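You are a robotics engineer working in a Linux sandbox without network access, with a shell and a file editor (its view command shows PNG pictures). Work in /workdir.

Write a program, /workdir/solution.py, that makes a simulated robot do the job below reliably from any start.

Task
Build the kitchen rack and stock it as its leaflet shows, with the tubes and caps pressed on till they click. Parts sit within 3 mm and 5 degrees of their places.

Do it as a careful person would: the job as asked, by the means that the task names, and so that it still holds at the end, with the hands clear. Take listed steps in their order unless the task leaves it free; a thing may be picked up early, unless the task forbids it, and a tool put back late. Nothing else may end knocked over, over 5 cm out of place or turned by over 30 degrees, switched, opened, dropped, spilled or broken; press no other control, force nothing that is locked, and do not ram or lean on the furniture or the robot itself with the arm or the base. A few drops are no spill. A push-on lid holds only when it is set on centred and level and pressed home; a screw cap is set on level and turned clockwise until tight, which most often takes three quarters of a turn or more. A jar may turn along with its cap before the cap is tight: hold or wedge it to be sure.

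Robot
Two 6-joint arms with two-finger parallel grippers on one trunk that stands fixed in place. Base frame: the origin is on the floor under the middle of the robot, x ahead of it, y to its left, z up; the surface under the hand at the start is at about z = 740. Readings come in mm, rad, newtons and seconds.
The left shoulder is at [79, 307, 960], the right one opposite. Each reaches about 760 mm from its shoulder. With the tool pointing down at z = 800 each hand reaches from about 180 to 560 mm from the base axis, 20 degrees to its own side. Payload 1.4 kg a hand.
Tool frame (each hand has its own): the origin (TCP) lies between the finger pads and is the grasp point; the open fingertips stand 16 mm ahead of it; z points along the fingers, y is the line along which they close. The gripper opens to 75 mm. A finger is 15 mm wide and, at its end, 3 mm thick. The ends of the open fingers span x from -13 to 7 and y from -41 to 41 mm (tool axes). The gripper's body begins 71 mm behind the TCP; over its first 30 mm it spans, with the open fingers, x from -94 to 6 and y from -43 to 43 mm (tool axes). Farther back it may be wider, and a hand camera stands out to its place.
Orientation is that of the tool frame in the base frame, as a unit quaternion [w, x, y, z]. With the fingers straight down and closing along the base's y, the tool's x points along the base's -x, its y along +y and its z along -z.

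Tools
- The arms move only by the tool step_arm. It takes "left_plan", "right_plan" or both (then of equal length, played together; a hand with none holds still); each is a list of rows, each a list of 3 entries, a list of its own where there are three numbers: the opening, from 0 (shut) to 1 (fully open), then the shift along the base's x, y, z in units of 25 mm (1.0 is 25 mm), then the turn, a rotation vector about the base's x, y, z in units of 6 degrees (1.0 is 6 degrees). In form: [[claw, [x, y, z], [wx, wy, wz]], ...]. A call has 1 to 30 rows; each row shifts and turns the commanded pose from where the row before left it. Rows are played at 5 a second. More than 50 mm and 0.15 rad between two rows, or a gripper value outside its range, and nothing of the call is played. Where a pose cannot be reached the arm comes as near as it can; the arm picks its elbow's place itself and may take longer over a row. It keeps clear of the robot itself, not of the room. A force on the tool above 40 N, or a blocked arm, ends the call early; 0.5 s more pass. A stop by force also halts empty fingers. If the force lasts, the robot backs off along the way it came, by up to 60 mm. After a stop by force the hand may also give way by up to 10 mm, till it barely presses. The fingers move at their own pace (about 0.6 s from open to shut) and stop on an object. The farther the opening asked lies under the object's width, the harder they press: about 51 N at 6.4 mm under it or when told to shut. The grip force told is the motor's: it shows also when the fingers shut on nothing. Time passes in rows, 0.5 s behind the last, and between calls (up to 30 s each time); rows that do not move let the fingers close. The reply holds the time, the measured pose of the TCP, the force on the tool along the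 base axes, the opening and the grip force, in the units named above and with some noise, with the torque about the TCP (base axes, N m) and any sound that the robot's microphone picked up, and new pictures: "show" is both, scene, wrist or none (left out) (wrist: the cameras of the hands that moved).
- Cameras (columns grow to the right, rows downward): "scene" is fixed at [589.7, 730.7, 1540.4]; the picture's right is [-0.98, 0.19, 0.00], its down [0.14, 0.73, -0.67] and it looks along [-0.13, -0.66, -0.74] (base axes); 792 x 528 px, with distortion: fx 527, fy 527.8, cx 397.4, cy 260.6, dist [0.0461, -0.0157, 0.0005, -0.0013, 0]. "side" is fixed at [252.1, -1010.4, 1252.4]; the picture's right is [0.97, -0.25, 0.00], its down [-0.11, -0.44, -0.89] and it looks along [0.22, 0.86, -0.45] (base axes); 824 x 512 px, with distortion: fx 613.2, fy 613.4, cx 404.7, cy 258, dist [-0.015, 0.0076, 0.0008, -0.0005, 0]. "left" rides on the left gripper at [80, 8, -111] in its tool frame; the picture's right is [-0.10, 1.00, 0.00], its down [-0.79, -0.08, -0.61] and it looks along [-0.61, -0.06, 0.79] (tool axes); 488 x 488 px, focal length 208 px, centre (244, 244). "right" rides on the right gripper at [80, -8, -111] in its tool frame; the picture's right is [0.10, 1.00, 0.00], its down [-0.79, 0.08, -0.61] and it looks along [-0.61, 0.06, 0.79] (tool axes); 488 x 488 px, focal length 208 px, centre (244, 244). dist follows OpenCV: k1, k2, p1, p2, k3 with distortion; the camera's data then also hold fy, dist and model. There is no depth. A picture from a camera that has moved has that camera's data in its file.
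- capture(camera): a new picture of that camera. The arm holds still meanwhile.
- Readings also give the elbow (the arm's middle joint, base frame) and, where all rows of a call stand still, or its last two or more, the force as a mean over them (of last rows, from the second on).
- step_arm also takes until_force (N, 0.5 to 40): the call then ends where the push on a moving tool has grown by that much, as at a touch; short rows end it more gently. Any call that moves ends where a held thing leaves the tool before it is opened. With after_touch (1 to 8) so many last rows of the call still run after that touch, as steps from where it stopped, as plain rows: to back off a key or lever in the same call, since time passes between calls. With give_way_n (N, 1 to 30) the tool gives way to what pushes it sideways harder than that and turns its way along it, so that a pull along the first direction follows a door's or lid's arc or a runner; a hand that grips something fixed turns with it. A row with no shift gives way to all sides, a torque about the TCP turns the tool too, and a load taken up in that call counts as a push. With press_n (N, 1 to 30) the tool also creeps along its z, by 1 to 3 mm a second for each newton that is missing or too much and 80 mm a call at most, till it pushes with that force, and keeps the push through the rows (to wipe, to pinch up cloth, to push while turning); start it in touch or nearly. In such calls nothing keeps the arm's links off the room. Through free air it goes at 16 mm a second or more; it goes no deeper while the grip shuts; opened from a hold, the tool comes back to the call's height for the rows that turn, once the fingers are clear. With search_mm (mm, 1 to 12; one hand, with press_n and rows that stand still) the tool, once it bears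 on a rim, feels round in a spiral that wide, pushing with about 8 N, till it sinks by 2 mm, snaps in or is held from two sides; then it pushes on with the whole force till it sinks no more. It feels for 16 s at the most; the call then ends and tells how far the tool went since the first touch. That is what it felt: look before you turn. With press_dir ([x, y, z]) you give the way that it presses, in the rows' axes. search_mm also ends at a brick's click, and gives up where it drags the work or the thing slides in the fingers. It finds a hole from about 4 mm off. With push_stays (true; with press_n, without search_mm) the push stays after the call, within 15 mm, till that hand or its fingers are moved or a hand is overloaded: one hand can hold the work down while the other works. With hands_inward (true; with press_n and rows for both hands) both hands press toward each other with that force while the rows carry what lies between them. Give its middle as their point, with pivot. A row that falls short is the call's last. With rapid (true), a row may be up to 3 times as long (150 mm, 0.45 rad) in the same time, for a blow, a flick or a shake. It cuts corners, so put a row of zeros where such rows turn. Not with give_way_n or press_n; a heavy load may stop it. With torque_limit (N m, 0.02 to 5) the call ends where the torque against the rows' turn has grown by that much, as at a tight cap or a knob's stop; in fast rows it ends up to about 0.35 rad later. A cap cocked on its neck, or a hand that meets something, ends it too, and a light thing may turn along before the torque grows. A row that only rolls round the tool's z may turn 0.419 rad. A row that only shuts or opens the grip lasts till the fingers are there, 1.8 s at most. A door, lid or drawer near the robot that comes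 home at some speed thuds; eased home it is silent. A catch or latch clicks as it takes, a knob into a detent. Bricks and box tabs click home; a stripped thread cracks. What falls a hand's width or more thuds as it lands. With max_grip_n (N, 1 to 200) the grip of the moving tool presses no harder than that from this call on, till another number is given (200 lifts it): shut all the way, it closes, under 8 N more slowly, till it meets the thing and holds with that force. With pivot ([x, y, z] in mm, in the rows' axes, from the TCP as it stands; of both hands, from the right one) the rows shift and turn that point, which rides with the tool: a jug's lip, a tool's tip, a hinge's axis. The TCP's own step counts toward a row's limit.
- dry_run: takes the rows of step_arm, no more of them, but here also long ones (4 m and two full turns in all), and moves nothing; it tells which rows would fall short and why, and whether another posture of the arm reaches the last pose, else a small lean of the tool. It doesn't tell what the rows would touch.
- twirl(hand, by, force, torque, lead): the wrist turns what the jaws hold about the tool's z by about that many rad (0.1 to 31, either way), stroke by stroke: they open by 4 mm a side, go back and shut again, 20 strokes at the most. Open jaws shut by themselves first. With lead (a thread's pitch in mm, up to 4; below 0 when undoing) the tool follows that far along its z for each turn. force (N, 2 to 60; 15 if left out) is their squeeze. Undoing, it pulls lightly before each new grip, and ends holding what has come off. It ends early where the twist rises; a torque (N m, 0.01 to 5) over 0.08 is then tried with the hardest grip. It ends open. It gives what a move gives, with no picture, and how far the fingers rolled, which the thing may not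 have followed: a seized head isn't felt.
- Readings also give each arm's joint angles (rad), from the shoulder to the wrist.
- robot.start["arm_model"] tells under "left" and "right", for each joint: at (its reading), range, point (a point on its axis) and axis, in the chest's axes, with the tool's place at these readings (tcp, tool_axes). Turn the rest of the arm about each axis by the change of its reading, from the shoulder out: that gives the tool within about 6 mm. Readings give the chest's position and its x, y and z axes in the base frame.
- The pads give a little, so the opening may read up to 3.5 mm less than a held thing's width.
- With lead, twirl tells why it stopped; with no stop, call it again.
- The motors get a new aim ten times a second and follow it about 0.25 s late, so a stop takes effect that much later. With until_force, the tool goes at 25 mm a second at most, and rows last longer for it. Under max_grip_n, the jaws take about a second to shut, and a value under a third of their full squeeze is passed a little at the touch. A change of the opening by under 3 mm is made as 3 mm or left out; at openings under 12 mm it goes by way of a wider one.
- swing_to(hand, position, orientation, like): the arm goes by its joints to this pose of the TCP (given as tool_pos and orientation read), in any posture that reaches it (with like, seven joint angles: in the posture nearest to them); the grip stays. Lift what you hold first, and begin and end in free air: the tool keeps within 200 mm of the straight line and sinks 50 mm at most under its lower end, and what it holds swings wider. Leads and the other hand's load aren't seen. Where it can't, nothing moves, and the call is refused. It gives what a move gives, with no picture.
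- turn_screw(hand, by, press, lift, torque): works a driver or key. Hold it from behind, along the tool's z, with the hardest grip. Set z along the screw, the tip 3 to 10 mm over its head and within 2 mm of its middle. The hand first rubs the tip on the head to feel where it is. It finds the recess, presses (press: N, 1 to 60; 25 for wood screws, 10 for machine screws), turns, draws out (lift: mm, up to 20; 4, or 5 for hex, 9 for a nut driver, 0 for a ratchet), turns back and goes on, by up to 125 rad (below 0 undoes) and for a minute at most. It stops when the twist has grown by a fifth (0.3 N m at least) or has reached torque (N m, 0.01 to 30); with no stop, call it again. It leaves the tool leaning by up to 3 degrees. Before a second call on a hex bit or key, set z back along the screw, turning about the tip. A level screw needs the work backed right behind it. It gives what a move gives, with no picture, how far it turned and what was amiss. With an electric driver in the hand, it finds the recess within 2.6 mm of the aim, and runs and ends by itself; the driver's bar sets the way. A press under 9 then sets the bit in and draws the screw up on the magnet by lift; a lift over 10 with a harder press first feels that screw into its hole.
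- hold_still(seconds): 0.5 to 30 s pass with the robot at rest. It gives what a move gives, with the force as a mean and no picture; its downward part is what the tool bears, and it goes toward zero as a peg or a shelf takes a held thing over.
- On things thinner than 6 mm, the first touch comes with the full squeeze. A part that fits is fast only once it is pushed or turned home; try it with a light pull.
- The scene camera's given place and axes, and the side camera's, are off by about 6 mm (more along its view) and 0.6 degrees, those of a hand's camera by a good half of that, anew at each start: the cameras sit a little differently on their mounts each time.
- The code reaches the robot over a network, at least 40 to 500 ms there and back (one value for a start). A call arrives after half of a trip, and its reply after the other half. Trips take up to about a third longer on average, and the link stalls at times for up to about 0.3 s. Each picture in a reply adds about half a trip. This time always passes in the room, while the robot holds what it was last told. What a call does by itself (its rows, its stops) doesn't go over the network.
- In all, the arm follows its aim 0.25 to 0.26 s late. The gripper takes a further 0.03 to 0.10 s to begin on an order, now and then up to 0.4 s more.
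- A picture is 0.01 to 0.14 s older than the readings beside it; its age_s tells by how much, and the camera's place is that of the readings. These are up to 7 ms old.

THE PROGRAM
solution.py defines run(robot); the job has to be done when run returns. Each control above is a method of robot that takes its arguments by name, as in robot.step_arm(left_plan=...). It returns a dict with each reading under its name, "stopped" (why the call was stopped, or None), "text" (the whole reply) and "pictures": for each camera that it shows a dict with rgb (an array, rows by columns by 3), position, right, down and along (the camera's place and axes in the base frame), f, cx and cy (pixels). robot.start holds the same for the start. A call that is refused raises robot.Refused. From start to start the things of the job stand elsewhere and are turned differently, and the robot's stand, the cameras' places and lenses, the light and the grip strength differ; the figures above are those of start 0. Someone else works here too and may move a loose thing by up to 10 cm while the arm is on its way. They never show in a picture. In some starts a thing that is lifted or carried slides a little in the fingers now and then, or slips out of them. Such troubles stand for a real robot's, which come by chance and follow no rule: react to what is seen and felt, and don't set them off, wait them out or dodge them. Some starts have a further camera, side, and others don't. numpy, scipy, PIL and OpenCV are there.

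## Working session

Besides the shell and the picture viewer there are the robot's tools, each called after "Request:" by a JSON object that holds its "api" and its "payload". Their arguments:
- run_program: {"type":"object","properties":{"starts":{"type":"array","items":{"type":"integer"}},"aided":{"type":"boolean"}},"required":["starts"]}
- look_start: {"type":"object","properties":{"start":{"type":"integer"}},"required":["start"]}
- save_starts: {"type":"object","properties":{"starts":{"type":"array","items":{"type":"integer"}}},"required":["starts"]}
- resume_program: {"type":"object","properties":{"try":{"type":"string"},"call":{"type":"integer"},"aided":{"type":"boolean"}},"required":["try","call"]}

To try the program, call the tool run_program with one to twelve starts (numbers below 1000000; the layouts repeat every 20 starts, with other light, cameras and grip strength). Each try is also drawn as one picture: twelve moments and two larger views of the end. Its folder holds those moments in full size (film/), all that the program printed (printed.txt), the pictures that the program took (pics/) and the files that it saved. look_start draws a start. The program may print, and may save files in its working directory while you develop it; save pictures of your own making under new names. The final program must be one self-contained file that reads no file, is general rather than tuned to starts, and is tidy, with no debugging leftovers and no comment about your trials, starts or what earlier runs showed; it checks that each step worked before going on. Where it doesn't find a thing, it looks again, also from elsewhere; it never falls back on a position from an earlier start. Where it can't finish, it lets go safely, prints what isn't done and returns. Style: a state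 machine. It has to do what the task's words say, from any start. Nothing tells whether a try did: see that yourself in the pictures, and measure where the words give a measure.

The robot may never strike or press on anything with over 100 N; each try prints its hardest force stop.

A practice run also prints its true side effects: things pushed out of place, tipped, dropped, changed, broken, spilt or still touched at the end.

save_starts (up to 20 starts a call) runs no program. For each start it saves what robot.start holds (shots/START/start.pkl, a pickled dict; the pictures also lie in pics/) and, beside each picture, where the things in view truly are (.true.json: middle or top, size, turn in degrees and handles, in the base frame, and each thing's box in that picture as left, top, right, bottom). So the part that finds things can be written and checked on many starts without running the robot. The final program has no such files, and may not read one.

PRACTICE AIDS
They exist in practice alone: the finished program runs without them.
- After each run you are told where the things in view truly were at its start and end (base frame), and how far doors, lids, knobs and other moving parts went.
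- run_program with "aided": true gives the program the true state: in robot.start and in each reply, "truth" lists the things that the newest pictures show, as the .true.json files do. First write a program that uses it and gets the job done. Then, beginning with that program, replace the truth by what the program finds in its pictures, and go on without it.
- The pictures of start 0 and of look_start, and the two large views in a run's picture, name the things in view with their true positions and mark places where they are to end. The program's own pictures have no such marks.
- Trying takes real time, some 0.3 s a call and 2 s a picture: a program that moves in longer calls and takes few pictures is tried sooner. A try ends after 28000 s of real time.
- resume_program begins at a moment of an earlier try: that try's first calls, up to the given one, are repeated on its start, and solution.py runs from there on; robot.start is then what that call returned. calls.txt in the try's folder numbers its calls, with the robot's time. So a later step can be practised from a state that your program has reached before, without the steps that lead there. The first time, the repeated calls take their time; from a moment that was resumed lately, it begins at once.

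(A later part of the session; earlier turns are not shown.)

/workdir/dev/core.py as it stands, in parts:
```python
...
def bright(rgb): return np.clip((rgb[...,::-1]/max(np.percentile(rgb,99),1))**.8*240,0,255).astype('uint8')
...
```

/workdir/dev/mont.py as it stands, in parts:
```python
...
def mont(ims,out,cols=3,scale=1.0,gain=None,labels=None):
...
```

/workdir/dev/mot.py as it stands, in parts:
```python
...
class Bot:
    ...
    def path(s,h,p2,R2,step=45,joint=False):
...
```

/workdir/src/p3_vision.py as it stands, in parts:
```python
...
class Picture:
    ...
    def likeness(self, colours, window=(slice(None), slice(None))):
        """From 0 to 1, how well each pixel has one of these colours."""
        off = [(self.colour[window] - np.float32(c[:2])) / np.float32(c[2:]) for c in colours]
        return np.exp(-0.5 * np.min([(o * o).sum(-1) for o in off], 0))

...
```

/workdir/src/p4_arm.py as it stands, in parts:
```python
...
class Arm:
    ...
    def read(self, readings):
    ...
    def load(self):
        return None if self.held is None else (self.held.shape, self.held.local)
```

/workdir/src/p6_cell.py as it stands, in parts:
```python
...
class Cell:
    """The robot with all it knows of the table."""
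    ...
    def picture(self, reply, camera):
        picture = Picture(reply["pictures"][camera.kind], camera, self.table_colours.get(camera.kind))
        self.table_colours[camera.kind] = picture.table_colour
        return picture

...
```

```bash
cd /workdir; cat src/p4_arm.py src/p5_space.py src/p6_cell.py src/p7_plan.py src/p8_skills.py
```

```text
# ---------------------------------------------------------------- arms

class Arm:
    """One arm: its readings, its command, and the model of how the true pose departs from them."""

    def __init__(self, belief, name, readings):
        self.belief, self.name, self.side = belief, name, 1 if name == "left" else -1
        self.offsets = belief.add(np.array([1, 1, 1, 2, 2, 2]) * DEG)
        self.waves = belief.add(np.full(12, 0.5 * DEG))
        self.backlash = belief.add(np.full(6, 0.08 * DEG), 0.08 * DEG)
        self.footing = belief.add(spread(6, 4, 0.7, 0.3))
        self.rest = belief.add(self.REST)
        self.q, self.lag, self.held, self.opening = None, np.zeros(6), None, -1
        self.fingers = Thing(belief, "fingers", None, frame(), spread(0.1, 0.1, 0.05, 0.05), self)
        self.read(readings)
        self.command, self.claw = self.reading, min(1.0, self.opening / FULL_OPENING)
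        right, along = np.array([-0.0977 * self.side, 0.9952, 0]), np.array([-0.61, -0.0597 * self.side, 0.7902])
        mount = frame(Rotation.from_matrix(np.c_[right, np.cross(along, right), along]).as_matrix(), (80.6, 8 * self.side, -110.6))
        self.camera = Thing(belief, name, None, mount, spread(2.5, 3.5, 0.4, 0.4), self)

    REST = spread(0.9, 0.9, 0.3, 0.3)

    def read(self, readings):
        w, x, y, z = readings[self.name + "_orientation"]
        self.reading = frame(Rotation.from_quat([x, y, z, w]).as_matrix(), readings[self.name + "_tool_pos"])
        self.force = np.array(readings.get(self.name + "_mean force", readings[self.name + "_ft_force"]), float)
        opening = readings[self.name + "_gripper_width"]
        if abs(opening - self.opening) > 0.25:
            self.opening, self.fingers.shape = opening, hand_shape(opening)
        q = joints_for(self.side, self.reading)[0]
        if self.q is not None and np.abs(q - self.q).max() > 0.0015:
            self.lag = np.clip(self.lag + (q - self.q) / (0.15 * DEG), -1, 1)
            keep = np.exp(-norm(q - self.q) / 0.8 - 0.04)
            belief = self.belief
            belief.x[self.rest] *= keep
            belief.P[self.rest] *= keep
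            belief.P[:, self.rest] *= keep
            belief.loosen(self.rest, self.REST * np.sqrt(1 - keep ** 2))
        self.q = q

    def joint_errors(self, q):
        x = self.belief.x
        return x[self.offsets] + x[self.waves][:6] * np.sin(q) + x[self.waves][6:] * np.cos(q) - x[self.backlash] * self.lag

    @property
    def foot(self):
        origin = shift(60, 300 * self.side, 920)
        return origin @ nudge(self.belief.x[self.footing]) @ inverse(origin)

    @property
    def links(self):
        return [self.foot @ T for T in link_frames(self.side, self.q + self.joint_errors(self.q))]

    @property
    def pose(self):
        """Where the tool truly is."""
        return self.tool_at(self.q)

    def tool_at(self, q):
        return self.foot @ link_frames(self.side, q + self.joint_errors(q))[-1] @ nudge(self.belief.x[self.rest])

    def jacobian(self):
        belief, signs = self.belief, (-self.side, 1, 1, 1, self.side, self.side)
        axes = np.array([s * adjoint(T)[:, 3 + k] for T, k, s in zip(self.links, (2, 1, 1, 1, 0, 2), signs)]).T
        J = belief.columns(self.offsets, axes)
        J[:, self.waves] = np.c_[axes * np.sin(self.q), axes * np.cos(self.q)]
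        J[:, self.backlash] = -axes * self.lag
        J[:, self.footing] = adjoint(shift(60, 300 * self.side, 920))
        J[:, self.rest] = adjoint(self.pose)
        return J

    def joints(self, tool):
        """Joint readings at which the tool truly has these poses, and the slack left there."""
        q, slack = joints_for(self.side, inverse(self.foot) @ tool @ inverse(nudge(self.belief.x[self.rest])))
        q = q - self.joint_errors(q - self.joint_errors(q))
        return q, np.minimum(slack, 200 * np.minimum(q - JOINT_LOW, JOINT_HIGH - q).min(-1))

    def reading_for(self, tool):
        return link_frames(self.side, self.joints(tool)[0])[-1]

    def balls(self, q, opening, load=None):
        """Places and radii of balls that fill the hand, the forearm and a load (shape, pose in the hand)."""
        hand = hand_balls(self.side, opening)
        if load is not None:
            hand = np.vstack([hand, np.c_[apply(load[1], load[0].balls[:, :3]), load[0].balls[:, 3]]])
        links = link_frames(self.side, q + self.joint_errors(q))
        places = [apply(self.tool_at(q), hand[:, :3]), apply(links[2], FOREARM_BALLS[:, :3]), apply(links[3], WRIST_BALLS[:, :3])]
        return np.concatenate(places, -2), np.r_[hand[:, 3], FOREARM_BALLS[:, 3], WRIST_BALLS[:, 3]]

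    @property
    def load(self):
        return None if self.held is None else (self.held.shape, self.held.local)


# ---------------------------------------------------------------- free space

def bare_blocks(*blocks):
    cx, cy, hx, hy, _, bottom, top = np.array(blocks).T
    x, y = (cx + hx).max(), (cy + hy).max()
    return Shape([block((-x, x), (-y, y), (bottom.min(), top.max()))], STEEL, blocks=blocks)


ROBOT_STAND = bare_blocks((0, 0, 167, 430, 0, 790, 858), (60, 300, 55, 55, 55, 858, 1010))
LEAFLET = bare_blocks((0, 0, 20, 225, 0, -10, 330))


class Space:
    """What an arm has to keep clear of: the table, solids given as (shape, pose), and the other arm."""

    def __init__(self, solids, other_arm=None):
        self.solids = [(shape, pose[:3, 3], inverse(pose)) for shape, pose in solids]
        self.other = other_arm

    def gaps(self, places, radii, table=True, within=40.0):
        """Each ball's distance from the nearest obstacle, where that is under the given reach."""
        flat = places.reshape(-1, 3)
        size = np.broadcast_to(radii, places.shape[:-1]).ravel()
        nearest = flat[:, 2] - TABLE_Z if table else np.full(len(flat), np.inf)
        for shape, _, to_shape in self.solids:
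            local = flat @ to_shape[:3, :3].T + to_shape[:3, 3]
            near = np.flatnonzero(np.maximum(shape.low - local, local - shape.high).max(1) < within + size)
            nearest[near] = np.minimum(nearest[near], shape.distance(local[near]))
        if self.other is not None:
            centres, sizes = self.other
            far, which = cKDTree(centres).query(flat, 3, distance_upper_bound=within + 110)
            nearest = np.minimum(nearest, (far - np.append(sizes, 0)[which]).min(1) - 15)
        return np.minimum(nearest - size, within).reshape(places.shape[:-1])


def joint_path(a, b, step):
    """Joint angles from a to b, about step mm of the hand's way apart."""
    n = int(joint_distance(a, b) / step) + 2
    return a + np.linspace(0, 1, n)[:, None] * (b - a)


def joint_distance(a, b):
    return norm((a - b) * (550, 450, 380, 220, 200, 130))


def find_route(arm, goal, space, room):
    """Joint angles to pass from where the arm is to the goal, with this much room but at the ends; or None."""
    rng = np.random.default_rng(room)
    nodes = [arm.q, goal]
    for end in (arm.q, goal):
        tool = arm.tool_at(end)
        inward = -unit((tool[:3, 3] - (60, 300 * arm.side, 0)) * (1, 1, 0))
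        steps = [Z * up + inward * back for up, back in ((40, 0), (90, 20), (150, 50), (220, 110), (50, 70), (110, 140))]
        q, slack = arm.joints(moved(tool[None], np.array(steps + [-80 * tool[:3, 2]])))
        nodes += list(q[slack > 3])
    for _ in range(24):
        high = arm.q + rng.uniform(-0.2, 1.2, 6) * (goal - arm.q)
        high[1:3] = rng.uniform(-0.1, 0.8), rng.uniform(1.5, 2.2)
        high[3] = rng.uniform(-0.1, 0.1) + (arm.q[1:4].sum() + goal[1:4].sum()) / 2 - high[1:3].sum()
        nodes.append(np.clip(high, JOINT_LOW + 0.05, JOINT_HIGH - 0.05))
    nodes = np.array(nodes)
    opening = max(arm.opening, arm.claw * FULL_OPENING)
    at_ends = space.gaps(*arm.balls(nodes[:2], opening, arm.load))
    upright = arm.held is not None and arm.held.shape.radius > 80

    def free(a, b):
        path = joint_path(nodes[a], nodes[b], 14)
        way = np.array([joint_distance(path, end) for end in nodes[:2]])
        need = np.minimum((at_ends[:, None] - 2 + room / 250 * way[..., None]).min(0), room)
        leans = upright and (arm.tool_at(path) @ arm.held.local)[:, 2, 2].min() < np.cos(40 * DEG)
        return not leans and (space.gaps(*arm.balls(path, opening, arm.load)) > need).all()

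    cost, checked = joint_distance(nodes[:, None], nodes) + 60, set()
    for _ in range(300):
        length, before = dijkstra(cost, False, 1, return_predecessors=True)
        if length[0] > 1e5:
            break
        way = [0]
        while way[-1] != 1:
            way.append(before[way[-1]])
        for leg in zip(way, way[1:]):
            if leg not in checked and not free(*leg):
                cost[leg] = cost[leg[::-1]] = 1e6
                break
            checked.add(leg)
        else:
            return nodes[way]
    return None


# ---------------------------------------------------------------- moving and looking

class Trouble(Exception):
    """A step did not go as planned; the state machine looks again and retries."""


class Cell:
    """The robot with all it knows of the table."""

    def __init__(self, robot):
        self.robot, self.belief = robot, Belief()
        self.arms = [Arm(self.belief, name, robot.start) for name in ("left", "right")]
        self.parts, self.fixtures, self.table_colours = [], [(ROBOT_STAND, frame())], {}

    def other(self, arm):
        return self.arms[arm is self.arms[0]]

    def space(self, arm=None, without=()):
        """Obstacles; those for a given arm include the other one as it stands."""
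        solids = [(p.shape, p.pose) for p in self.parts if p not in without and (arm is None or p is not arm.held)]
        other = None if arm is None else self.other(arm)
        return Space(solids + self.fixtures, other and other.balls(other.q, other.opening))

    def play(self, arm, commands=(), claw=None, hold=0, show="none", **options):
        """Sends commanded poses as rows of steps, and takes in the readings."""
        arm.claw = arm.claw if claw is None else float(np.clip(claw / FULL_OPENING, 0, 1))
        poses = [arm.command]
        for pose in commands:
            way = twist_of(inverse(poses[-1]) @ pose)
            poses += list(blend(poses[-1], pose, int(max(norm(way[:3]) / 48, norm(way[3:]) / 0.145)) + 1))
        rows = [[arm.claw, ((b - a)[:3, 3] / 25).tolist(), (twist_of(b @ inverse(a))[3:] / (6 * DEG)).tolist()]
                for a, b in zip(poses, poses[1:] + poses[-1:] * hold)] if len(poses) > 1 else [[arm.claw, [0] * 3, [0] * 3]] * hold
        for first in range(0, len(rows), 30):
            last = first + 30 >= len(rows)
            reply = self.robot.step_arm(**{arm.name + "_plan": rows[first:first + 30]}, show=show if last else "none", **options)
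            for each in self.arms:
                each.read(reply)
            if reply["stopped"]:
                break
        arm.command = arm.reading if reply["stopped"] else poses[-1]
        return reply

    def glide(self, arm, pose, step=15.0, **options):
        """A straight move; the command keeps the lead that it has on the soft joints."""
        goal = arm.reading_for(pose)
        goal = frame(goal[:3, :3] @ arm.reading[:3, :3].T @ arm.command[:3, :3], (goal - arm.reading + arm.command)[:3, 3])
        way = twist_of(inverse(arm.command) @ goal)
        n = int(max(norm(way[:3]), 200 * norm(way[3:])) / step) + 1
        ends = np.r_[8 * np.arange(1, n), 8 * n - np.array([3, 1, 0] if n > 1 else [0])] - 1
        return self.play(arm, blend(arm.command, goal, 8 * n)[ends], **options)

    def settle(self, arm, pose, tolerance=1.0, tries=4):
        """Small corrections in free air, until the hand is at the pose."""
        for _ in range(tries):
            miss = twist_of(inverse(arm.pose) @ pose)
            if np.hypot(norm(miss[:3]), 50 * norm(miss[3:])) < tolerance:
                break
            self.glide(arm, pose, hold=1)

    def travel(self, arm, pose, claw=None, **options):
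        """A long move by a free way."""
        if claw is not None:
            arm.claw = claw / FULL_OPENING
        routes = (find_route(arm, arm.joints(pose)[0], self.space(arm), room) for room in (30, 20, 12, 6))
        route = next((route for route in routes if route is not None), None)
        if route is None:
            raise Trouble(f"no free way for the {arm.name} arm")
        path = np.vstack([joint_path(a, b, 2)[1:] for a, b in zip(route, route[1:])])
        tools = link_frames(arm.side, np.vstack([arm.q, path]))[-1]
        turn = norm(np.diff(tools[:, :3, :3], axis=0).reshape(-1, 9)) / 2 ** 0.5
        way = np.cumsum(np.maximum(norm(np.diff(tools[:, :3, 3], axis=0)), turn * 340))
        top, stops = 38.0 if arm.held is None else 28.0, [way[-1]]
        while stops[-1] > 0:
            stops.append(stops[-1] - min(top, 4 + 0.7 * (way[-1] - stops[-1]), 10 + 0.5 * stops[-1]))
        rows = np.unique(np.minimum(np.searchsorted(way, stops[:-1]), len(path) - 1))
        return self.play(arm, tools[1:][rows], **options)

    def picture(self, reply, camera):
        picture = Picture(reply["pictures"][camera.kind], camera, self.table_colours.get(camera.kind))
        self.table_colours[camera.kind] = picture.table_colour
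        return picture

    def screens(self, thing):
        """Whatever may hide the thing."""
        others = [p for p in self.parts if norm(p.place - thing.place) < 420] + [arm.fingers for arm in self.arms]
        return [(p.shape, p.pose) for p in others if p is not thing]

    def measure(self, picture, thing, least=0.5):
        """Fits a thing to a picture and takes the result in if it is good."""
        fit = Fit(picture, thing, self.screens(thing))
        fit.good = fit.count > 0 and fit.quality > least and fit.surprise < 6
        if fit.good:
            fit.accept()
        return fit

    def look(self, arm, hold=2):
        return self.picture(self.play(arm, hold=hold, show="wrist"), arm.camera)



    def park(self, arm):
        """Takes an arm up and out of the other's way."""
        pose = shift(250, 470 * arm.side, 1040) @ aimed(42 * DEG * arm.side, 0)
        if norm(arm.pose[:3, 3] - pose[:3, 3]) > 40:
            self.travel(arm, pose)

    def view(self, arm, target, distance=330.0, toward=-Z):
        """Takes a picture of a place, looking as nearly along the given way as the arm can."""
        self.park(self.other(arm))
        azimuth, tilt, roll = np.mgrid[0:360:30, 0:76:12.5, 0:360:30].reshape(3, -1) * DEG
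        sight = frame(p=target) @ aimed(azimuth, tilt) @ spin(2, roll)
        tools = sight @ shift(z=-distance) @ spin(0, -12 * DEG) @ inverse(arm.camera.local)
        q, slack = arm.joints(tools)
        cost = angle_between(sight[:, :3, 2], toward) / DEG + joint_distance(q, arm.q) / 40 + np.maximum(30 - slack, 0)
        order = [i for i in np.argsort(cost) if slack[i] > 8][:150]
        if order:
            room = self.space(arm).gaps(*arm.balls(q[order], arm.opening, arm.load)).min(1)
            if room.max() > 30:
                self.travel(arm, tools[order[np.argmax(room > 30)]])
                return self.look(arm)
        return None
# ---------------------------------------------------------------- choosing grips

HOVER = 45.0
HALF_TURN = spin(2, np.array([0, np.pi]))


def pinch(point, turn, down, reach):
    """The tool's pose with its pads on a point and its fingertips reach mm further down."""
    dx, _, dz = down @ turn[:3, :3]
    lowest = max(7 * dx, -4.7 * dx) + FINGERTIP * dz
    from_tip = (dx + FINGERTIP * dz - lowest + reach) / (dx / 4 + dz)
    return shift(*point) @ turn @ shift(from_tip / 4 - 1, 0, from_tip - FINGERTIP)


class Grips:
    """The ways to hold one kind of part, as poses of the tool in the part's axes, each with a cost."""

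    def __init__(self, kind):
        shape, self.family = SHAPES[kind], family(kind)
        top, rows = shape.high[2], []
        if self.family == "tube":
            self.width, self.opening = 2 * TUBE_RADIUS, 40.0
            for lean, at in itertools.product((-28, -22, -15, 0, 15, 30, 40, 48, 55), (0, top - 24, top - 14)):
                if lean < 10 or at == 0:
                    rows.append(((0, 0, at), aimed(0, (90 + lean) * DEG), X, 8.0, at / 30))
        elif self.family == "cap":
            self.width, self.opening = 2 * CAP_RADIUS, 42.0
            rows = [((0, 0, 12), aimed(0, lean * DEG), -Z, 9.0 - 3 * (lean > 50), abs(lean - 25) / 40)
                    for lean in (-10, 0, 10, 20, 30, 38, 44, 48, 52, 55)]
        elif self.family == "box":
            self.width, self.opening = BOX_WIDTH, FULL_OPENING
            for lean, at in itertools.product((-25, -12, 0, 12, 25, 35, 45, 52, 60), (0, -20, -45)):
                rows.append(((at, 0, top - 14), aimed(0, lean * DEG), -Z, 15.0, (at / 22) ** 2 + abs(lean) / 90))
        else:
            self.width, self.opening = TRAY_WALL, 20.0
            a, b = np.array(TRAY_HALF) - TRAY_WALL / 2
            for lean, side in itertools.product((-20, 0, 15, 30, 40, 48, 55), (1, -1)):
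                turn = aimed(0, lean * DEG)
                rows += [((at, side * b, 13), turn, -Z, 7.0, (at / 30) ** 2) for at in (0, -25, -50)]
                rows += [((side * a, at, 13), spin(2, np.pi / 2) @ turn, -Z, 7.0, 0.7 + (at / 25) ** 2) for at in (0, -20)]
        self.points = np.array([row[0] for row in rows], float)
        self.poses = np.array([pinch(*row[:4]) for row in rows])
        self.costs = np.array([row[4] for row in rows])

    def alike(self, mounted):
        """Turns that leave the part looking the same."""
        round_about = spin(2, np.arange(0, 360, 10) * DEG)
        if self.family == "tube":
            over = spin(0, np.array([0, np.pi]))
            return (over[:, None] @ round_about).reshape(-1, 4, 4) if mounted else over
        return round_about if self.family == "cap" else HALF_TURN

    def slants(self, picking):
        """Ways of meeting the part out of square, which gain reach: (turn, opening, cost)."""
        found = [(frame(), self.opening, 0)]
        for s in (1, -1):
            if self.family == "tube" and picking:
                found += [(spin(0, s * a * DEG), opening, cost) for a, opening, cost in ((15, 55, 1.5), (30, 68, 3), (45, 75, 6))]
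            if self.family == "box":
                found += [(spin(0, s * a * DEG), self.opening, cost) for a, cost in ((7, 1.5), (14, 3.5))]
                found += [(spin(0, s * a * DEG), self.opening, cost) for a, cost in ((22, 5), (30, 8)) if picking]
        return found

    def tools(self, pose, slant, mounted=False):
        """The tool's poses for every symmetry and grip, with the part at the pose."""
        about = frame(p=self.points)
        return pose @ self.alike(mounted)[:, None] @ (about @ slant @ inverse(about) @ self.poses)


GRIPS = {kind: Grips(kind) for kind in SHAPES}


def hazard(arm, tools, opening, width, space, target):
    """How tight it is to lower the hand to each pose; infinite where it can't be done."""
    q, slack = arm.joints(tools)
    slack = np.minimum(slack, arm.joints(moved(tools, Z * HOVER * 0.7))[1] + 3)
    cost, able = np.full(slack.shape, np.inf), slack > 4
    if able.any():
        places, radii = arm.balls(q[able], opening)
        finger = np.arange(len(radii)) < 2 * len(FINGER_BALLS)
        tip = finger & (radii < 4)
        on_the_way = places + Z * np.array([0, 14, 28, HOVER])[:, None, None, None]
        shut = arm.balls(q[able], min(opening, width))[0]
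        room = space.gaps(np.concatenate([on_the_way, shut[None]]), radii, table=False, within=22).min(0) + 6 * tip
        room = np.minimum(room, places[..., 2] - radii - TABLE_Z + np.where(tip, 20, 4 * finger)).min(1)
        own = target.gaps(places, radii, table=False, within=5)
        fits = (own > np.where(finger, 0.5, 4)).all(1) & ((places[..., 2] - radii).min(1) > TABLE_Z + 0.8) & (room > 7)
        cost[able] = np.where(fits, 6 * (1 - np.minimum(room, 20) / 20) ** 2 + 5 * (1 - np.minimum(slack[able], 40) / 40) ** 2, np.inf)
    return cost


class Stance:
    """For each grip, an arm's best way to a part at a pose: its cost, and the tool's pose in the part's axes."""

    def __init__(self, arm, kind, pose, space, picking, mounted=False, wanted=slice(None)):
        grips = GRIPS[kind]
        self.arm, self.pose, n = arm, pose, len(grips.costs)
        self.cost, self.local, self.opening = np.full(n, np.inf), np.zeros((n, 4, 4)), np.zeros(n)
        self.turn, self.slant = np.zeros((n, 4, 4)), np.zeros((n, 4, 4))
        target, which = Space([(SHAPES[kind], pose)]), np.arange(n)[wanted]
        for slant, opening, extra in grips.slants(picking):
            tools = grips.tools(pose, slant, mounted)
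            worth = which[self.cost[which] > extra]
            cost = hazard(arm, tools[:, worth], opening, grips.width, space, target) + extra
            for column, g in enumerate(worth):
                best = cost[:, column].argmin()
                if cost[best, column] < self.cost[g]:
                    self.cost[g], self.local[g], self.opening[g] = cost[best, column], inverse(pose) @ tools[best, g], opening
                    self.turn[g], self.slant[g] = grips.alike(mounted)[best], self.local[g] @ inverse(grips.poses[g])


# ---------------------------------------------------------------- skills

def lying_doubt(kind, across, turn):
    """Doubt in the pose of a part that rests on the table."""
    if family(kind) == "tube":
        return np.array([0.2, across, across, turn * DEG, 0.1 * DEG, 0.01 * DEG])
    return spread(across, 0.2, 0.05, 0.01 if kind == "cap" else turn)
```

```bash
cd /workdir; cat dev/core.py dev/lab.py dev/det1.py dev/truth.py dev/plan0.py dev/y0.py; cat solution.py; ls runs; ls shots/0 shots/0/pics
```

```text
import glob
for _f in sorted(glob.glob('/workdir/src/p*.py')):
    exec(compile(open(_f).read(),_f,'exec'),globals())
import pickle,sys
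sys.path.insert(0,'/workdir/dev')
from mont import mont
np.set_printoptions(precision=2,suppress=True,linewidth=170)
def bright(rgb): return np.clip((rgb[...,::-1]/max(np.percentile(rgb,99),1))**.8*240,0,255).astype('uint8')
def draw(pic,fits,sc=3,crop=True,pad=12):
    im=cv2.resize(bright(pic.rgb),None,fx=sc,fy=sc,interpolation=cv2.INTER_CUBIC);U=[]
    for F in fits:
        if not len(F.outline.points): continue
        uv=F.outline.pixels(F.pose);U.append(uv);met=getattr(F,'met',np.zeros(len(uv)))
        if len(met)!=len(uv): met=np.zeros(len(uv))
        for u,b,m in zip(uv,F.outline.border,met): cv2.circle(im,tuple(np.int32(((u+.5)*sc-.5)*16)),15,((0,255,0) if b else (255,255,0)) if m>.4 else (0,0,255),-1,cv2.LINE_AA,4)
    if crop and U:
        U=np.vstack(U);a=np.int32(np.maximum(U.min(0)-pad,0)*sc);b=np.int32((U.max(0)+pad)*sc);im=im[a[1]:b[1],a[0]:b[0]]
    return np.ascontiguousarray(im)
"""helpers for experiments"""
from core import *
import core,json,os,time
from truth import truth
def kind_of(t):
    n=t['name']
    if n=='rack shelf': return 'beige shelf' if t['centre'][1]>0 else 'orange shelf'
    return {'rack base':'base','long tube':'long tube','short tube':'short tube','corner cap':'cap','food bag box':'blue box','glove box':'pink box','baking paper box':'yellow box'}.get(n)
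def pose_of(t):
    k=kind_of(t);x,y,z=t['centre'];R=spin(2,t['yaw']*DEG)
    if 'tube' in k: return shift(x,y,751)@R@spin(2,np.pi/2)@spin(1,np.pi/2)
    return shift(x,y,740+{'base':3,'beige shelf':12,'orange shelf':12}.get(k,0))@R
def doubt_of(k,a,t):
    if 'tube' in k: return np.array([.2,a,a,t*DEG,.1*DEG,.01*DEG])
    return spread(a,.2,.05,t if k!='cap' else .01)
def start_no(): return int(os.getcwd().split('start')[-1].split('_')[0])
def seed(cell,T,a=1.5,t=1):
    for th in T:
        k=kind_of(th)
        if k: cell.parts.append(Thing(cell.belief,k,SHAPES[k],pose_of(th),doubt_of(k,a,t)))
def part(cell,k): return [p for p in cell.parts if p.kind==k]
class Spy:
    """wraps the robot, logs all replies"""
    def __init__(s,r): s.r=r;s.start=r.start;s.Refused=r.Refused;s.log=[];s.n=0
    def __getattr__(s,k):
        f=getattr(s.r,k)
        def g(**kw):
            r=f(**kw);s.n+=1;s.last=r;s.log.append((k,kw,r));return r
        return g
def extra(r):
    return ' / '.join(l for l in r['text'].split('\n') if not l.startswith(('left_','right_','chest','t:','left joints','right joints','truth')) and l.strip())[:600]
def say(cell,arm,tag='',goal=None):
    r=cell.robot.last;h=arm.name
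    print(f"#{cell.robot.n} t{r['t']} {tag}: pos",arm.pose[:3,3],'' if goal is None else f'miss {arm.pose[:3,3]-goal[:3,3]} {np.degrees(norm(twist_of(inverse(goal)@arm.pose)[3:])):.2f}','lead',(arm.command-arm.reading)[:3,3],'F',arm.force,'w',arm.opening,'g',r[h+'_grasp_force'],r['stopped'] or '',extra(r))
def view_pose(arm,target,R,d,up=22):
    a=(37.7-up)*DEG;return frame(R[:3,:3],target-R[:3,:3]@(np.array([-np.sin(a),0,np.cos(a)])*d+arm.camera.local[:3,3]))
def tr(r,name,near):
    T=[t for t in r.get('truth',[]) if t['name']==name];return min(T,key=lambda t:norm(np.array(t['centre'])-near),default=None)

IN_HAND=np.array([1.2,.25,1.2,.4*DEG,1.5*DEG,.4*DEG])
class Lab:
    def __init__(s,robot,cal=True):
        s.robot=Spy(robot);s.c=c=Cell(s.robot);seed(c,truth(start_no()%20),3,2);s.ims=[];s.base=part(c,'base')[0]
        for a in c.arms: c.measure(c.picture(robot.start,a.camera),a.fingers)
    def name(s,t): return {'base':'rack base','beige shelf':'rack shelf','orange shelf':'rack shelf','cap':'corner cap','blue box':'food bag box','pink box':'glove box','yellow box':'baking paper box'}.get(t.kind,t.kind)
    def look(s,arm,things,tag,hold=2):
        c=s.c;pic=c.look(arm,hold);FF=[]
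        for t in things:
            f=c.measure(pic,t,.4)
            x=tr(s.robot.last,s.name(t),t.place)
            if x and t.parent is None and norm(np.array(x['centre'][:2])-t.place[:2])>14:
                print('MOVED',t.kind,x);P=pose_of(x)
                if P[:3,0]@t.pose[:3,0]<0 and 'tube' not in t.kind: P=P@spin(2,np.pi)
                t.put(P,doubt_of(t.kind,4,2));f=c.measure(pic,t,.4)
            FF.append(f)
        print('  look',tag,*[f"{f.thing.kind} q{f.quality:.2f} s{f.surprise:.1f} {f.step[:3].round(1)} {np.degrees(f.step[3:]).round(1)} |" for f in FF]);s.ims.append(draw(pic,FF,1.3,False)[:460]);cv2.imwrite(f'm{len(s.ims):02d}.png',draw(pic,FF,2,False)[:720]);mont(s.ims[-12:],'m.png',3)
    def truthof(s,*T):
        for t in T:
            x=tr(s.robot.last,s.name(t),t.place);mid=apply(t.pose,((t.shape.low+t.shape.high)/2)[None])[0]
            print('     truth',t.kind,x and (x['centre'],x['yaw'],x['tilt']),'mine',mid.round(1),round(heading(t.pose[:3,0])/DEG,1),round(np.degrees(np.arccos(abs(t.pose[2,2]))),1))
    def say(s,*a): say(s.c,*a)
    def cal(s,arm):
        c=s.c;o=c.other(arm);c.travel(o,shift(280,480*o.side,1000)@aimed(40*DEG*o.side,0));az0=heading(s.base.place-(60,300*arm.side,0))
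        for az,tilt in ((0,20),(-35,45),(25,50)):
            P=view_pose(arm,s.base.place,aimed(az0+az*DEG,tilt*DEG),330)
            if arm.joints(P)[1]<5: continue
            c.travel(arm,P);s.look(arm,[s.base],'cal')
    def plan(s,arm,thing,goal,mounted,extra=0):
        sp=s.c.space(arm,[thing]);G=GRIPS[thing.kind];S=Stance(arm,thing.kind,thing.pose,sp,True);E=Stance(arm,thing.kind,goal,sp,False,mounted)
        cost=S.cost+E.cost+G.costs+extra;g=cost.argmin();T=goal@E.local[g]
        print('grip',g,cost[g],S.cost[g],E.cost[g],'point',G.points[g],'place tool z',T[:3,2],'x',T[:3,0],'pick z',(thing.pose@S.local[g])[:3,2],'opening',S.opening[g]);return S,E,g
    def pick(s,arm,thing,S,g,force=200,lift=50):
        c=s.c;G=GRIPS[thing.kind]
        c.travel(arm,moved(thing.pose@S.local[g],Z*45),claw=S.opening[g]);s.look(arm,[thing],'hover')
        c.glide(arm,moved(thing.pose@S.local[g],Z*45));c.glide(arm,moved(thing.pose@S.local[g],Z*22));s.look(arm,[thing],'near');s.truthof(thing)
        P=thing.pose@S.local[g];c.glide(arm,P);c.settle(arm,P);s.say(arm,'settled',P)
        c.play(arm,claw=0,hold=3 if force==200 else 7,max_grip_n=force);s.say(arm,'shut',P)
        off=twist_of(inverse(arm.pose)@P)*(1,0,1,0,1,0)
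        thing.put(nudge(off)@inverse(G.poses[g]),np.zeros(6),arm);thing.loosen(IN_HAND,G.poses[g]);arm.held=thing
        c.glide(arm,moved(arm.pose,Z*lift));s.look(arm,[thing],'lifted');s.truthof(thing);s.say(arm,'lifted')

def jac(side,q,point):
    """columns: twist (velocity of point, angular) per joint"""
    Ls=link_frames(side,q);cols=[]
    for T,k,s in zip(Ls,(2,1,1,1,0,2),(-side,1,1,1,side,side)):
        a=s*T[:3,k];cols.append(np.r_[np.cross(a,point-T[:3,3]),a])
    return np.array(cols).T
def rec(b,arm):
    r=b.robot.last;q=joints_for(arm.side,arm.reading)[0];qc=joints_for(arm.side,arm.command)[0]
    tau=jac(arm.side,q,arm.reading[:3,3]).T@np.r_[arm.force,1000*np.array(r[arm.name+'_torque'])]/1000
    print('   REC',*np.round(qc-q,5),*np.round(tau,4))
def quiet(): sys.stdout=open('log.txt','w',buffering=1)
def diagonal(c,box,space,depth=33,rhos=(14,18,22,26,30)):
    """least rolled reachable grip"""
    best=None
    for rho in rhos:
        rows=[]
        for sr,lam,flip,at in itertools.product((1,-1),np.arange(-45,46,5),(0,np.pi),(0,15,-15,30,-30)):
            R=spin(0,sr*rho*DEG)@spin(1,-lam*DEG)@FINGERS_DOWN@spin(2,flip)
            low=min((R[:3,:3]@np.array([x,y,16]))[2] for x in (-4.7,7) for y in (28,-28));low2=min((R[:3,:3]@np.array([x,y,16]))[2] for x in (-4.7,7) for y in (40,-40))
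            tipmid=R[:3,:3]@np.array([1,0,16.])
            p=np.array([at-tipmid[0],-tipmid[1],2.5-low2]);rows.append((frame(R[:3,:3],p),abs(lam)/30+abs(at)/20,(sr*rho,lam,flip,at)))
        L=np.array([r[0] for r in rows])
        for arm in c.arms:
            h=hazard(arm,box.pose@L,75,56,space,Space([(box.shape,box.pose)]))+[r[1] for r in rows]
            i=h.argmin()
            if np.isfinite(h[i]): print('diag',arm.name,h[i],rows[i][2]);best=min(best or (1e9,),(h[i]+rho/6,arm,L[i]),key=lambda t:t[0])
    return best
def trial(b,arm,thing,local,opening,tag,force=200,lifts=(10,25,45,80)):
    c=b.c;print('=====',tag,'slack',arm.joints(thing.pose@local)[1])
    c.travel(arm,moved(thing.pose@local,Z*45),claw=opening);b.look(arm,[thing],'hover')
    c.glide(arm,moved(thing.pose@local,Z*25));b.look(arm,[thing],'near')
    P=thing.pose@local;c.glide(arm,moved(P,Z*5),hold=1);c.glide(arm,P,hold=1);c.settle(arm,P,1.2,2)
    c.play(arm,claw=0,hold=3 if force==200 else 7,max_grip_n=force);b.say(arm,'shut',P);cmd=arm.command
    for h in lifts:
        c.play(arm,blend(arm.command,moved(cmd,Z*h),4),hold=3,show='wrist');x=tr(b.robot.last,b.name(thing),thing.place)
        print('   lift',h,'z',round(arm.pose[2,3]-P[2,3],1),'w',arm.opening,'F',arm.force,'M',b.robot.last[arm.name+'_torque'],x and (x['centre'],x['yaw'],x['tilt'],x['foot_top_z']),b.robot.last.get('heard',''))
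    c.play(arm,blend(arm.command,cmd,8),hold=1);c.play(arm,claw=opening,hold=2);c.glide(arm,moved(arm.pose,Z*50),show='wrist')
    x=tr(b.robot.last,b.name(thing),thing.place);print('   after',x and (x['centre'],x['yaw'],x['tilt']))
    if x:
        P=pose_of(x)
        if P[:3,0]@thing.pose[:3,0]<0: P=P@spin(2,np.pi)
        thing.put(P,doubt_of(thing.kind,3,2))
from lab import *
rows=[]
for s in (22,43,66,88,113,139):
    k=pickle.load(open(f'/workdir/runs/018_start{s}/log.pkl','rb'))
    class Rb: start=k[0]
    c=Cell(Rb);T=truth(s%20);seed(c,T,1,1)
    for a in c.arms: c.measure(c.picture(k[0],a.camera),a.fingers)
    probe=Thing(c.belief,'x',None,frame(),np.ones(6))
    for i in range(2,10):
        r=k[i]
        for a in c.arms: a.read(r)
        arm=c.arms[i>=6];p=c.picture(r,arm.camera)
        for t in sorted(c.parts,key=lambda t:-t.shape.radius)[:6]: c.measure(p,t)
        t0=time.time()
        for kind in SHAPES:
            big=SHAPES[kind].radius>60
            scr=[(t.shape,t.pose) for t in c.parts if t.shape.radius>60 and not big]+[(arm.fingers.shape,arm.fingers.pose)]
            C=Colours(p,kind,p.covered(scr))
            for rating,P in C.guesses(resting(kind)):
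                probe.shape=SHAPES[kind];probe.put(P,lying_doubt(kind,30,20));f=Fit(p,probe,scr,np.array([4,4,4,.08,.08,.08]));Q=p.camera.pose@f.pose
                near=min(c.parts,key=lambda t:norm(t.place-Q[:3,3]));d=norm(near.place-Q[:3,3])
                lab=1 if d<(9 if not big else 14) and near.kind==kind else 2 if d<30 and family(near.kind)==family(kind) else 0
                rows.append((s,i,kind,lab,rating,*C.at(Q),C.rate(Q),f.quality,f.count,norm(f.pose[:3,3]),*Q[:2,3]))
        print(s,i,round(time.time()-t0,1),end='; ')
pickle.dump(rows,open('/tmp/det.pkl','wb'))
import json,glob
def truth(s):
    out=[]
    for f in glob.glob(f'/workdir/shots/{s}/pics/000_*.true.json'):
        for t in json.load(open(f))['things']:
            if not any(o['name']==t['name'] and o['centre']==t['centre'] for o in out): out.append(t)
    return out
if __name__=='__main__':
  for s in range(20):
    T=truth(s)
    print('START',s,len(T))
    for n in ['rack base','rack shelf','food bag box','glove box','baking paper box','long tube','short tube','corner cap']:
        print('  ',n,[(int(t['centre'][0]),int(t['centre'][1]),int(t['yaw'])) for t in T if t['name']==n], set((tuple(t['size']),t['tilt'],tuple(t['foot_top_z'])) for t in T if t['name']==n) if s<3 else '')
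from lab import *
for s in range(20):
    class R: start=pickle.load(open(f'/workdir/shots/{s}/start.pkl','rb'))
    c=Cell(R);seed(c,truth(s));t=time.time();base=part(c,'base')[0];B=base.pose
    if (B[:3,0]@Y)<0: B=B@spin(2,np.pi)
    out=[]
    for p in c.parts:
        if p.kind=='base': continue
        f=family(p.kind);sp=c.space(None,[p] if f=='tube' and p.kind[0]=='l' else [o for o in c.parts if o is p or (o is not base and o.kind!='yellow box')] if f!='tube' else [p])
        S=[Stance(a,p.kind,p.pose,sp,True) for a in c.arms];G=GRIPS[p.kind]
        goal={'long tube':B@shift(*PEGS[0]+Z*60.5),'short tube':B@shift(*PEGS[3]+Z*151),'cap':B@shift(*PEGS[3]+Z*199),'blue box':B@shift(z=4),'pink box':B@shift(z=107),'yellow box':B@shift(z=185),'beige shelf':B@shift(z=103),'orange shelf':B@shift(z=181)}[p.kind]
        E=[Stance(a,p.kind,goal,sp,False,f!='box' and f!='shelf') for a in c.arms]
        out.append(f"{p.kind[0]}{f[0]}:{min((x.cost+G.costs).min() for x in S):.0f}/{min((x.cost+G.costs).min() for x in E):.0f}/{min((x.cost+y.cost+G.costs).min() for x,y in zip(S,E)):.0f}")
    print(s,f'{time.time()-t:.0f}s',' '.join(sorted(out)).replace('inf','X'))
from lab import *
ims=[]
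for s in range(20):
    T=truth(s);P={kind_of(t):t for t in T};b,y=P['base'],P['yellow box'];c=np.array(y['centre'][:2]);o=[]
    for side in (1,-1):
        d=c-(60,300*side);a=(y['yaw']-heading(d)/DEG+90)%180-90;o+=[round(norm(d)),round(a)]
    print(s,b['centre'][:2],b['yaw'],y['centre'][:2],y['yaw'],o)
    im=np.full((250,350,3),255,'uint8');px=lambda p:np.int32(np.c_[175-p[:,1]/4,(920-p[:,0])/3.2*.8])
    for t in T:
        k=kind_of(t)
        if k:
            H=cv2.convexHull(px(apply(pose_of(t),SHAPES[k].corners)));cv2.fillConvexPoly(im,H,{'base':(60,160,60),'beige shelf':(170,200,210),'orange shelf':(40,130,240),'cap':(0,120,0),'blue box':(220,120,40),'pink box':(200,120,240),'yellow box':(0,210,230)}.get(k,(90,90,90)))
    for side in (1,-1):
        for r in (490,690): cv2.circle(im,tuple(px(np.array([[60,300*side]]))[0].tolist()),r//4,(200,200,200),1)
    cv2.putText(im,str(s),(5,20),0,.6,(0,0,0));cv2.rectangle(im,(0,0),(349,249),(0,0,0));ims.append(im[:215])
cv2.imwrite('/tmp/lay.png',np.vstack([np.hstack(ims[i:i+4]) for i in range(0,20,4)]))
import sys
sys.path.insert(0,'/workdir/dev')
from lab import *
def run(robot):
    quiet();robot=Spy(robot);c=Cell(robot);L,R=c.arms;keep=[robot.start]
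    for a in c.arms: c.park(a)
    keep.append(robot.capture(camera='scene'))
    for a in c.arms:
        for x,y in ((330,420),(620,400),(650,130),(380,120)):
            p=c.view(a,np.array([x,y*a.side,750.]));print(a.name,x,y,p and (p.camera.place.round(),p.camera.pose[:3,2]),a.pose[:3,3],robot.last['t']);keep.append(robot.last)
    pickle.dump(keep,open('log.pkl','wb'))
002_start7
003_start0
004_start0
005_start0
005_start1
005_start2
006_start0
007_start1
008_start1
009_start1
010_start1
011_start9
012_start9
013_start29
013_start9
014_start9
015_start9
016_start19
017_start19
018_start113
018_start139
018_start22
018_start43
018_start66
018_start88
shots/0:
pics
start.pkl

shots/0/pics:
000_left.json
000_left.png
000_left.true.json
000_right.json
000_right.png
000_right.true.json
000_scene.json
000_scene.png
000_scene.true.json
000_side.json
000_side.png
000_side.true.json
```

View /workdir/start0/pics/000_scene.png

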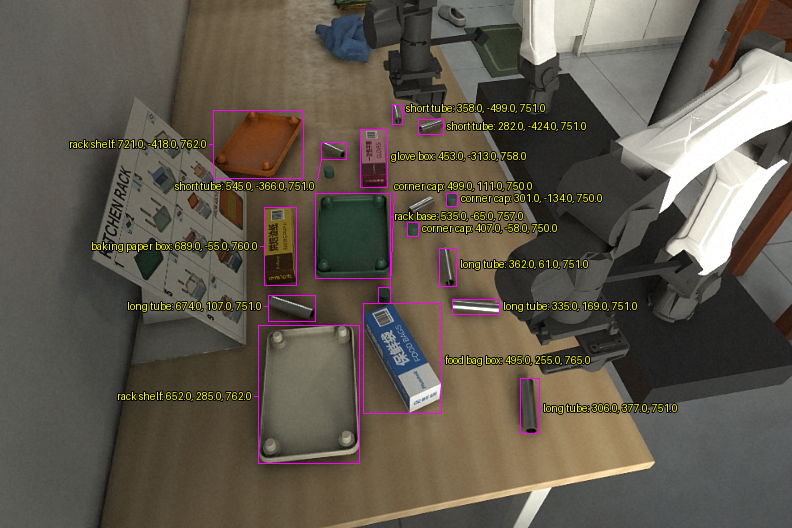

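```bash
cd /workdir/dev; cat mont.py; cat > /tmp/v.py <<'E'
import sys;sys.path.insert(0,'/workdir/dev')
from lab import *
k=pickle.load(open('/workdir/runs/018_start43/log.pkl','rb'))
ims=[cv2.resize(bright(k[i]['pictures']['left' if i<6 else 'right']['rgb']),None,fx=.7,fy=.7,interpolation=cv2.INTER_AREA) for i in range(2,10)]
mont(ims,'/tmp/v.png',4)
E
python /tmp/v.py; python y0.py >/dev/null
```

```text
import sys,cv2,numpy as np
def mont(ims,out,cols=3,scale=1.0,gain=None,labels=None):
    I=[]
    for k,im in enumerate(ims):
        lab=labels[k] if labels else None
        if isinstance(im,str): lab=lab or im.split('/')[-1][:-4];im=cv2.imread(im)
        if gain=='auto': im=np.clip(im*(235/max(np.percentile(im,99),1)),0,255).astype('uint8')
        if scale!=1: im=cv2.resize(im,None,fx=scale,fy=scale,interpolation=cv2.INTER_CUBIC if scale>1 else cv2.INTER_AREA)
        im=np.ascontiguousarray(im)
        if lab: cv2.putText(im,str(lab),(3,14),0,.5,(0,255,255),1)
        I.append(im)
    H=max(i.shape[0] for i in I);W=max(i.shape[1] for i in I);rows=-(-len(I)//cols)
    M=np.zeros((H*rows,W*min(cols,len(I)),3),'uint8')
    for k,i in enumerate(I): M[k//cols*H:k//cols*H+i.shape[0],k%cols*W:k%cols*W+i.shape[1]]=i
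    cv2.imwrite(out,M)
if __name__=='__main__':
    mont(sys.argv[4:],sys.argv[1],int(sys.argv[2]),float(sys.argv[3]),'auto')
```

View /tmp/v.png

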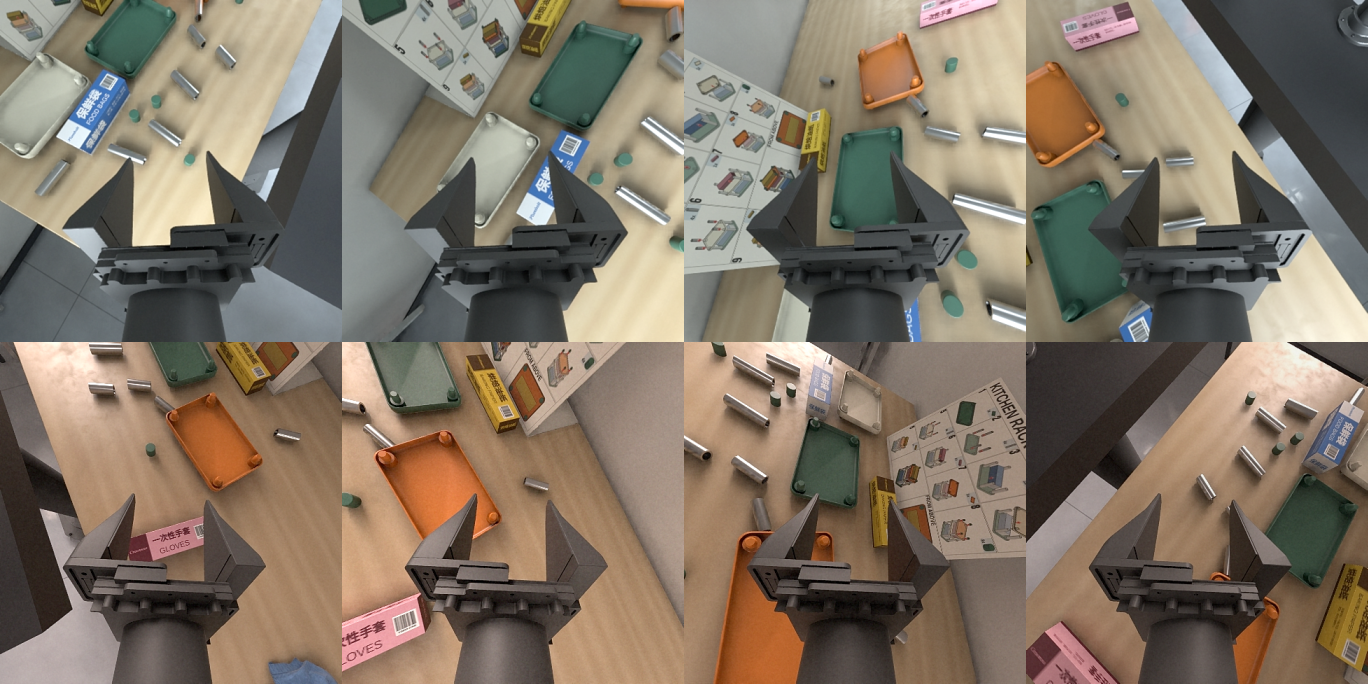

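View /tmp/lay.png

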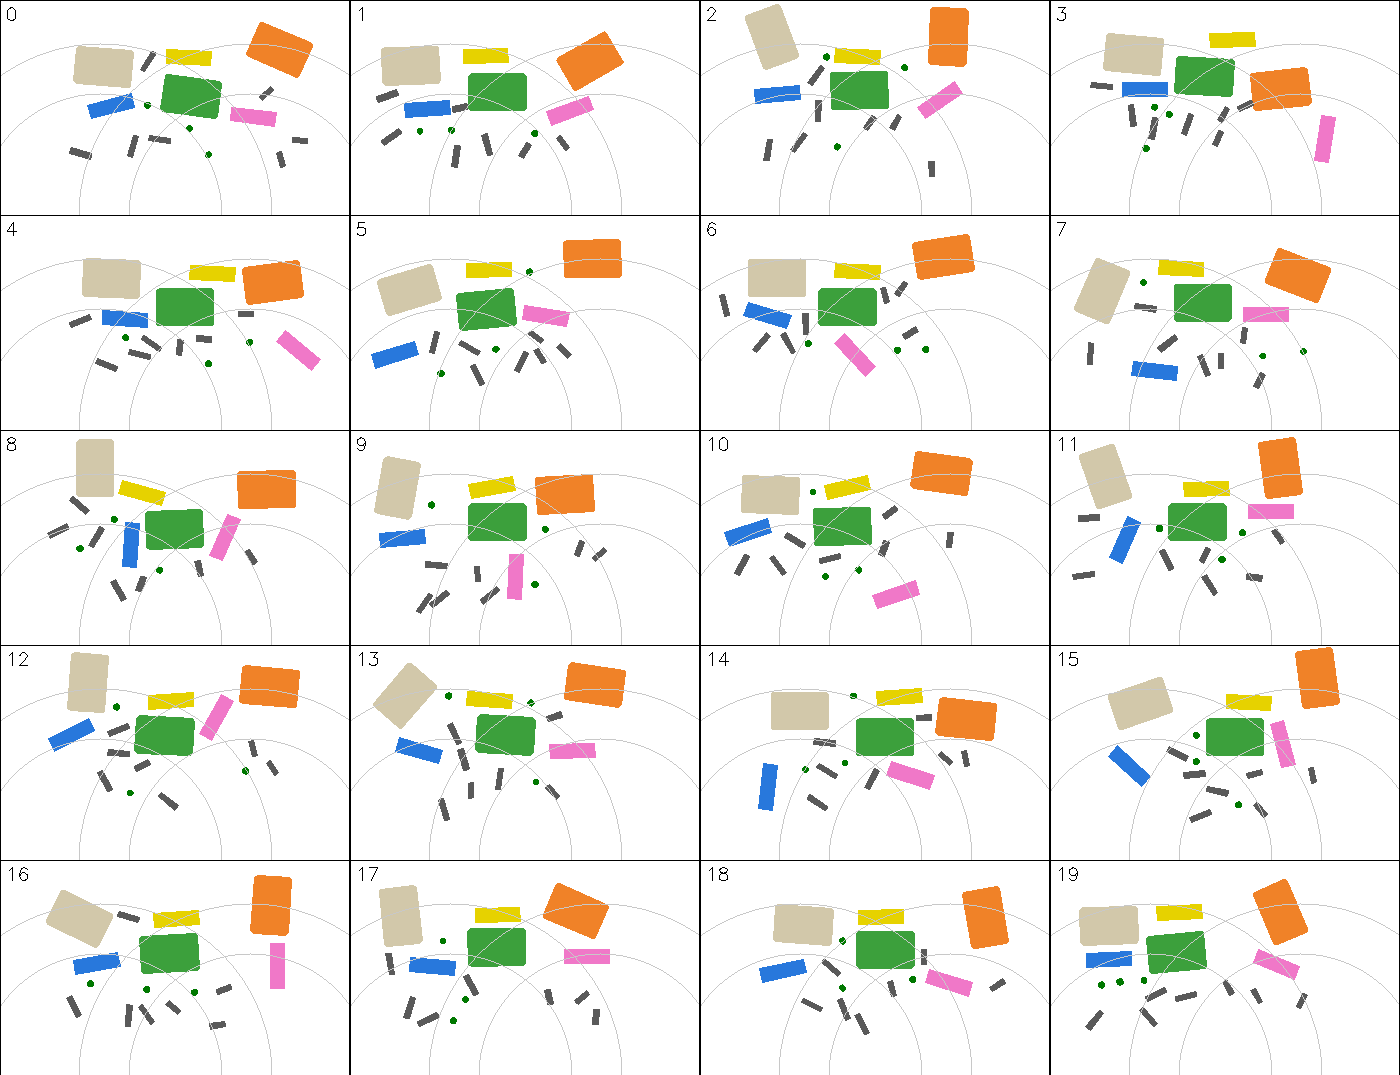

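```bash
cd /workdir/dev; cat > det2.py <<'E'
from lab import *
ims=[]
def wood(p):
    like=p.likeness(WOOD)
    small=lambda a:cv2.resize(a,(61,61),interpolation=cv2.INTER_AREA)
    for sig in ((.08,.11),(.06,.08),(.055,.075)):
        w=like**2
        local=cv2.GaussianBlur(small(np.dstack([p.colour*w[...,None],w])),(0,0),3)
        local=cv2.resize(local[...,:2]/(local[...,2:]+.01),tuple(p.size))
        like=np.exp(-.5*(((p.colour-local)/np.float32(sig))**2).sum(-1))
    return like
for s,i in ((22,3),(43,2),(43,8),(66,4),(88,7),(113,5),(139,3),(139,9)):
    k=pickle.load(open(f'/workdir/runs/018_start{s}/log.pkl','rb'))
    class Rb: start=k[0]
    c=Cell(Rb)
    for a in c.arms: c.picture(k[0],a.camera);a.read(k[i])
    p=c.picture(k[i],c.arms[i>=6].camera)
    g=lambda a:np.repeat(np.uint8(a*255)[...,None],3,2)
    ims+=[cv2.resize(x[:300],None,fx=.55,fy=.55,interpolation=cv2.INTER_AREA) for x in (bright(p.rgb),g(p.likeness(WOOD)),g(wood(p)))]
mont(ims,'/tmp/v.png',6)
E
python det2.py
```

```text
(no output)
```

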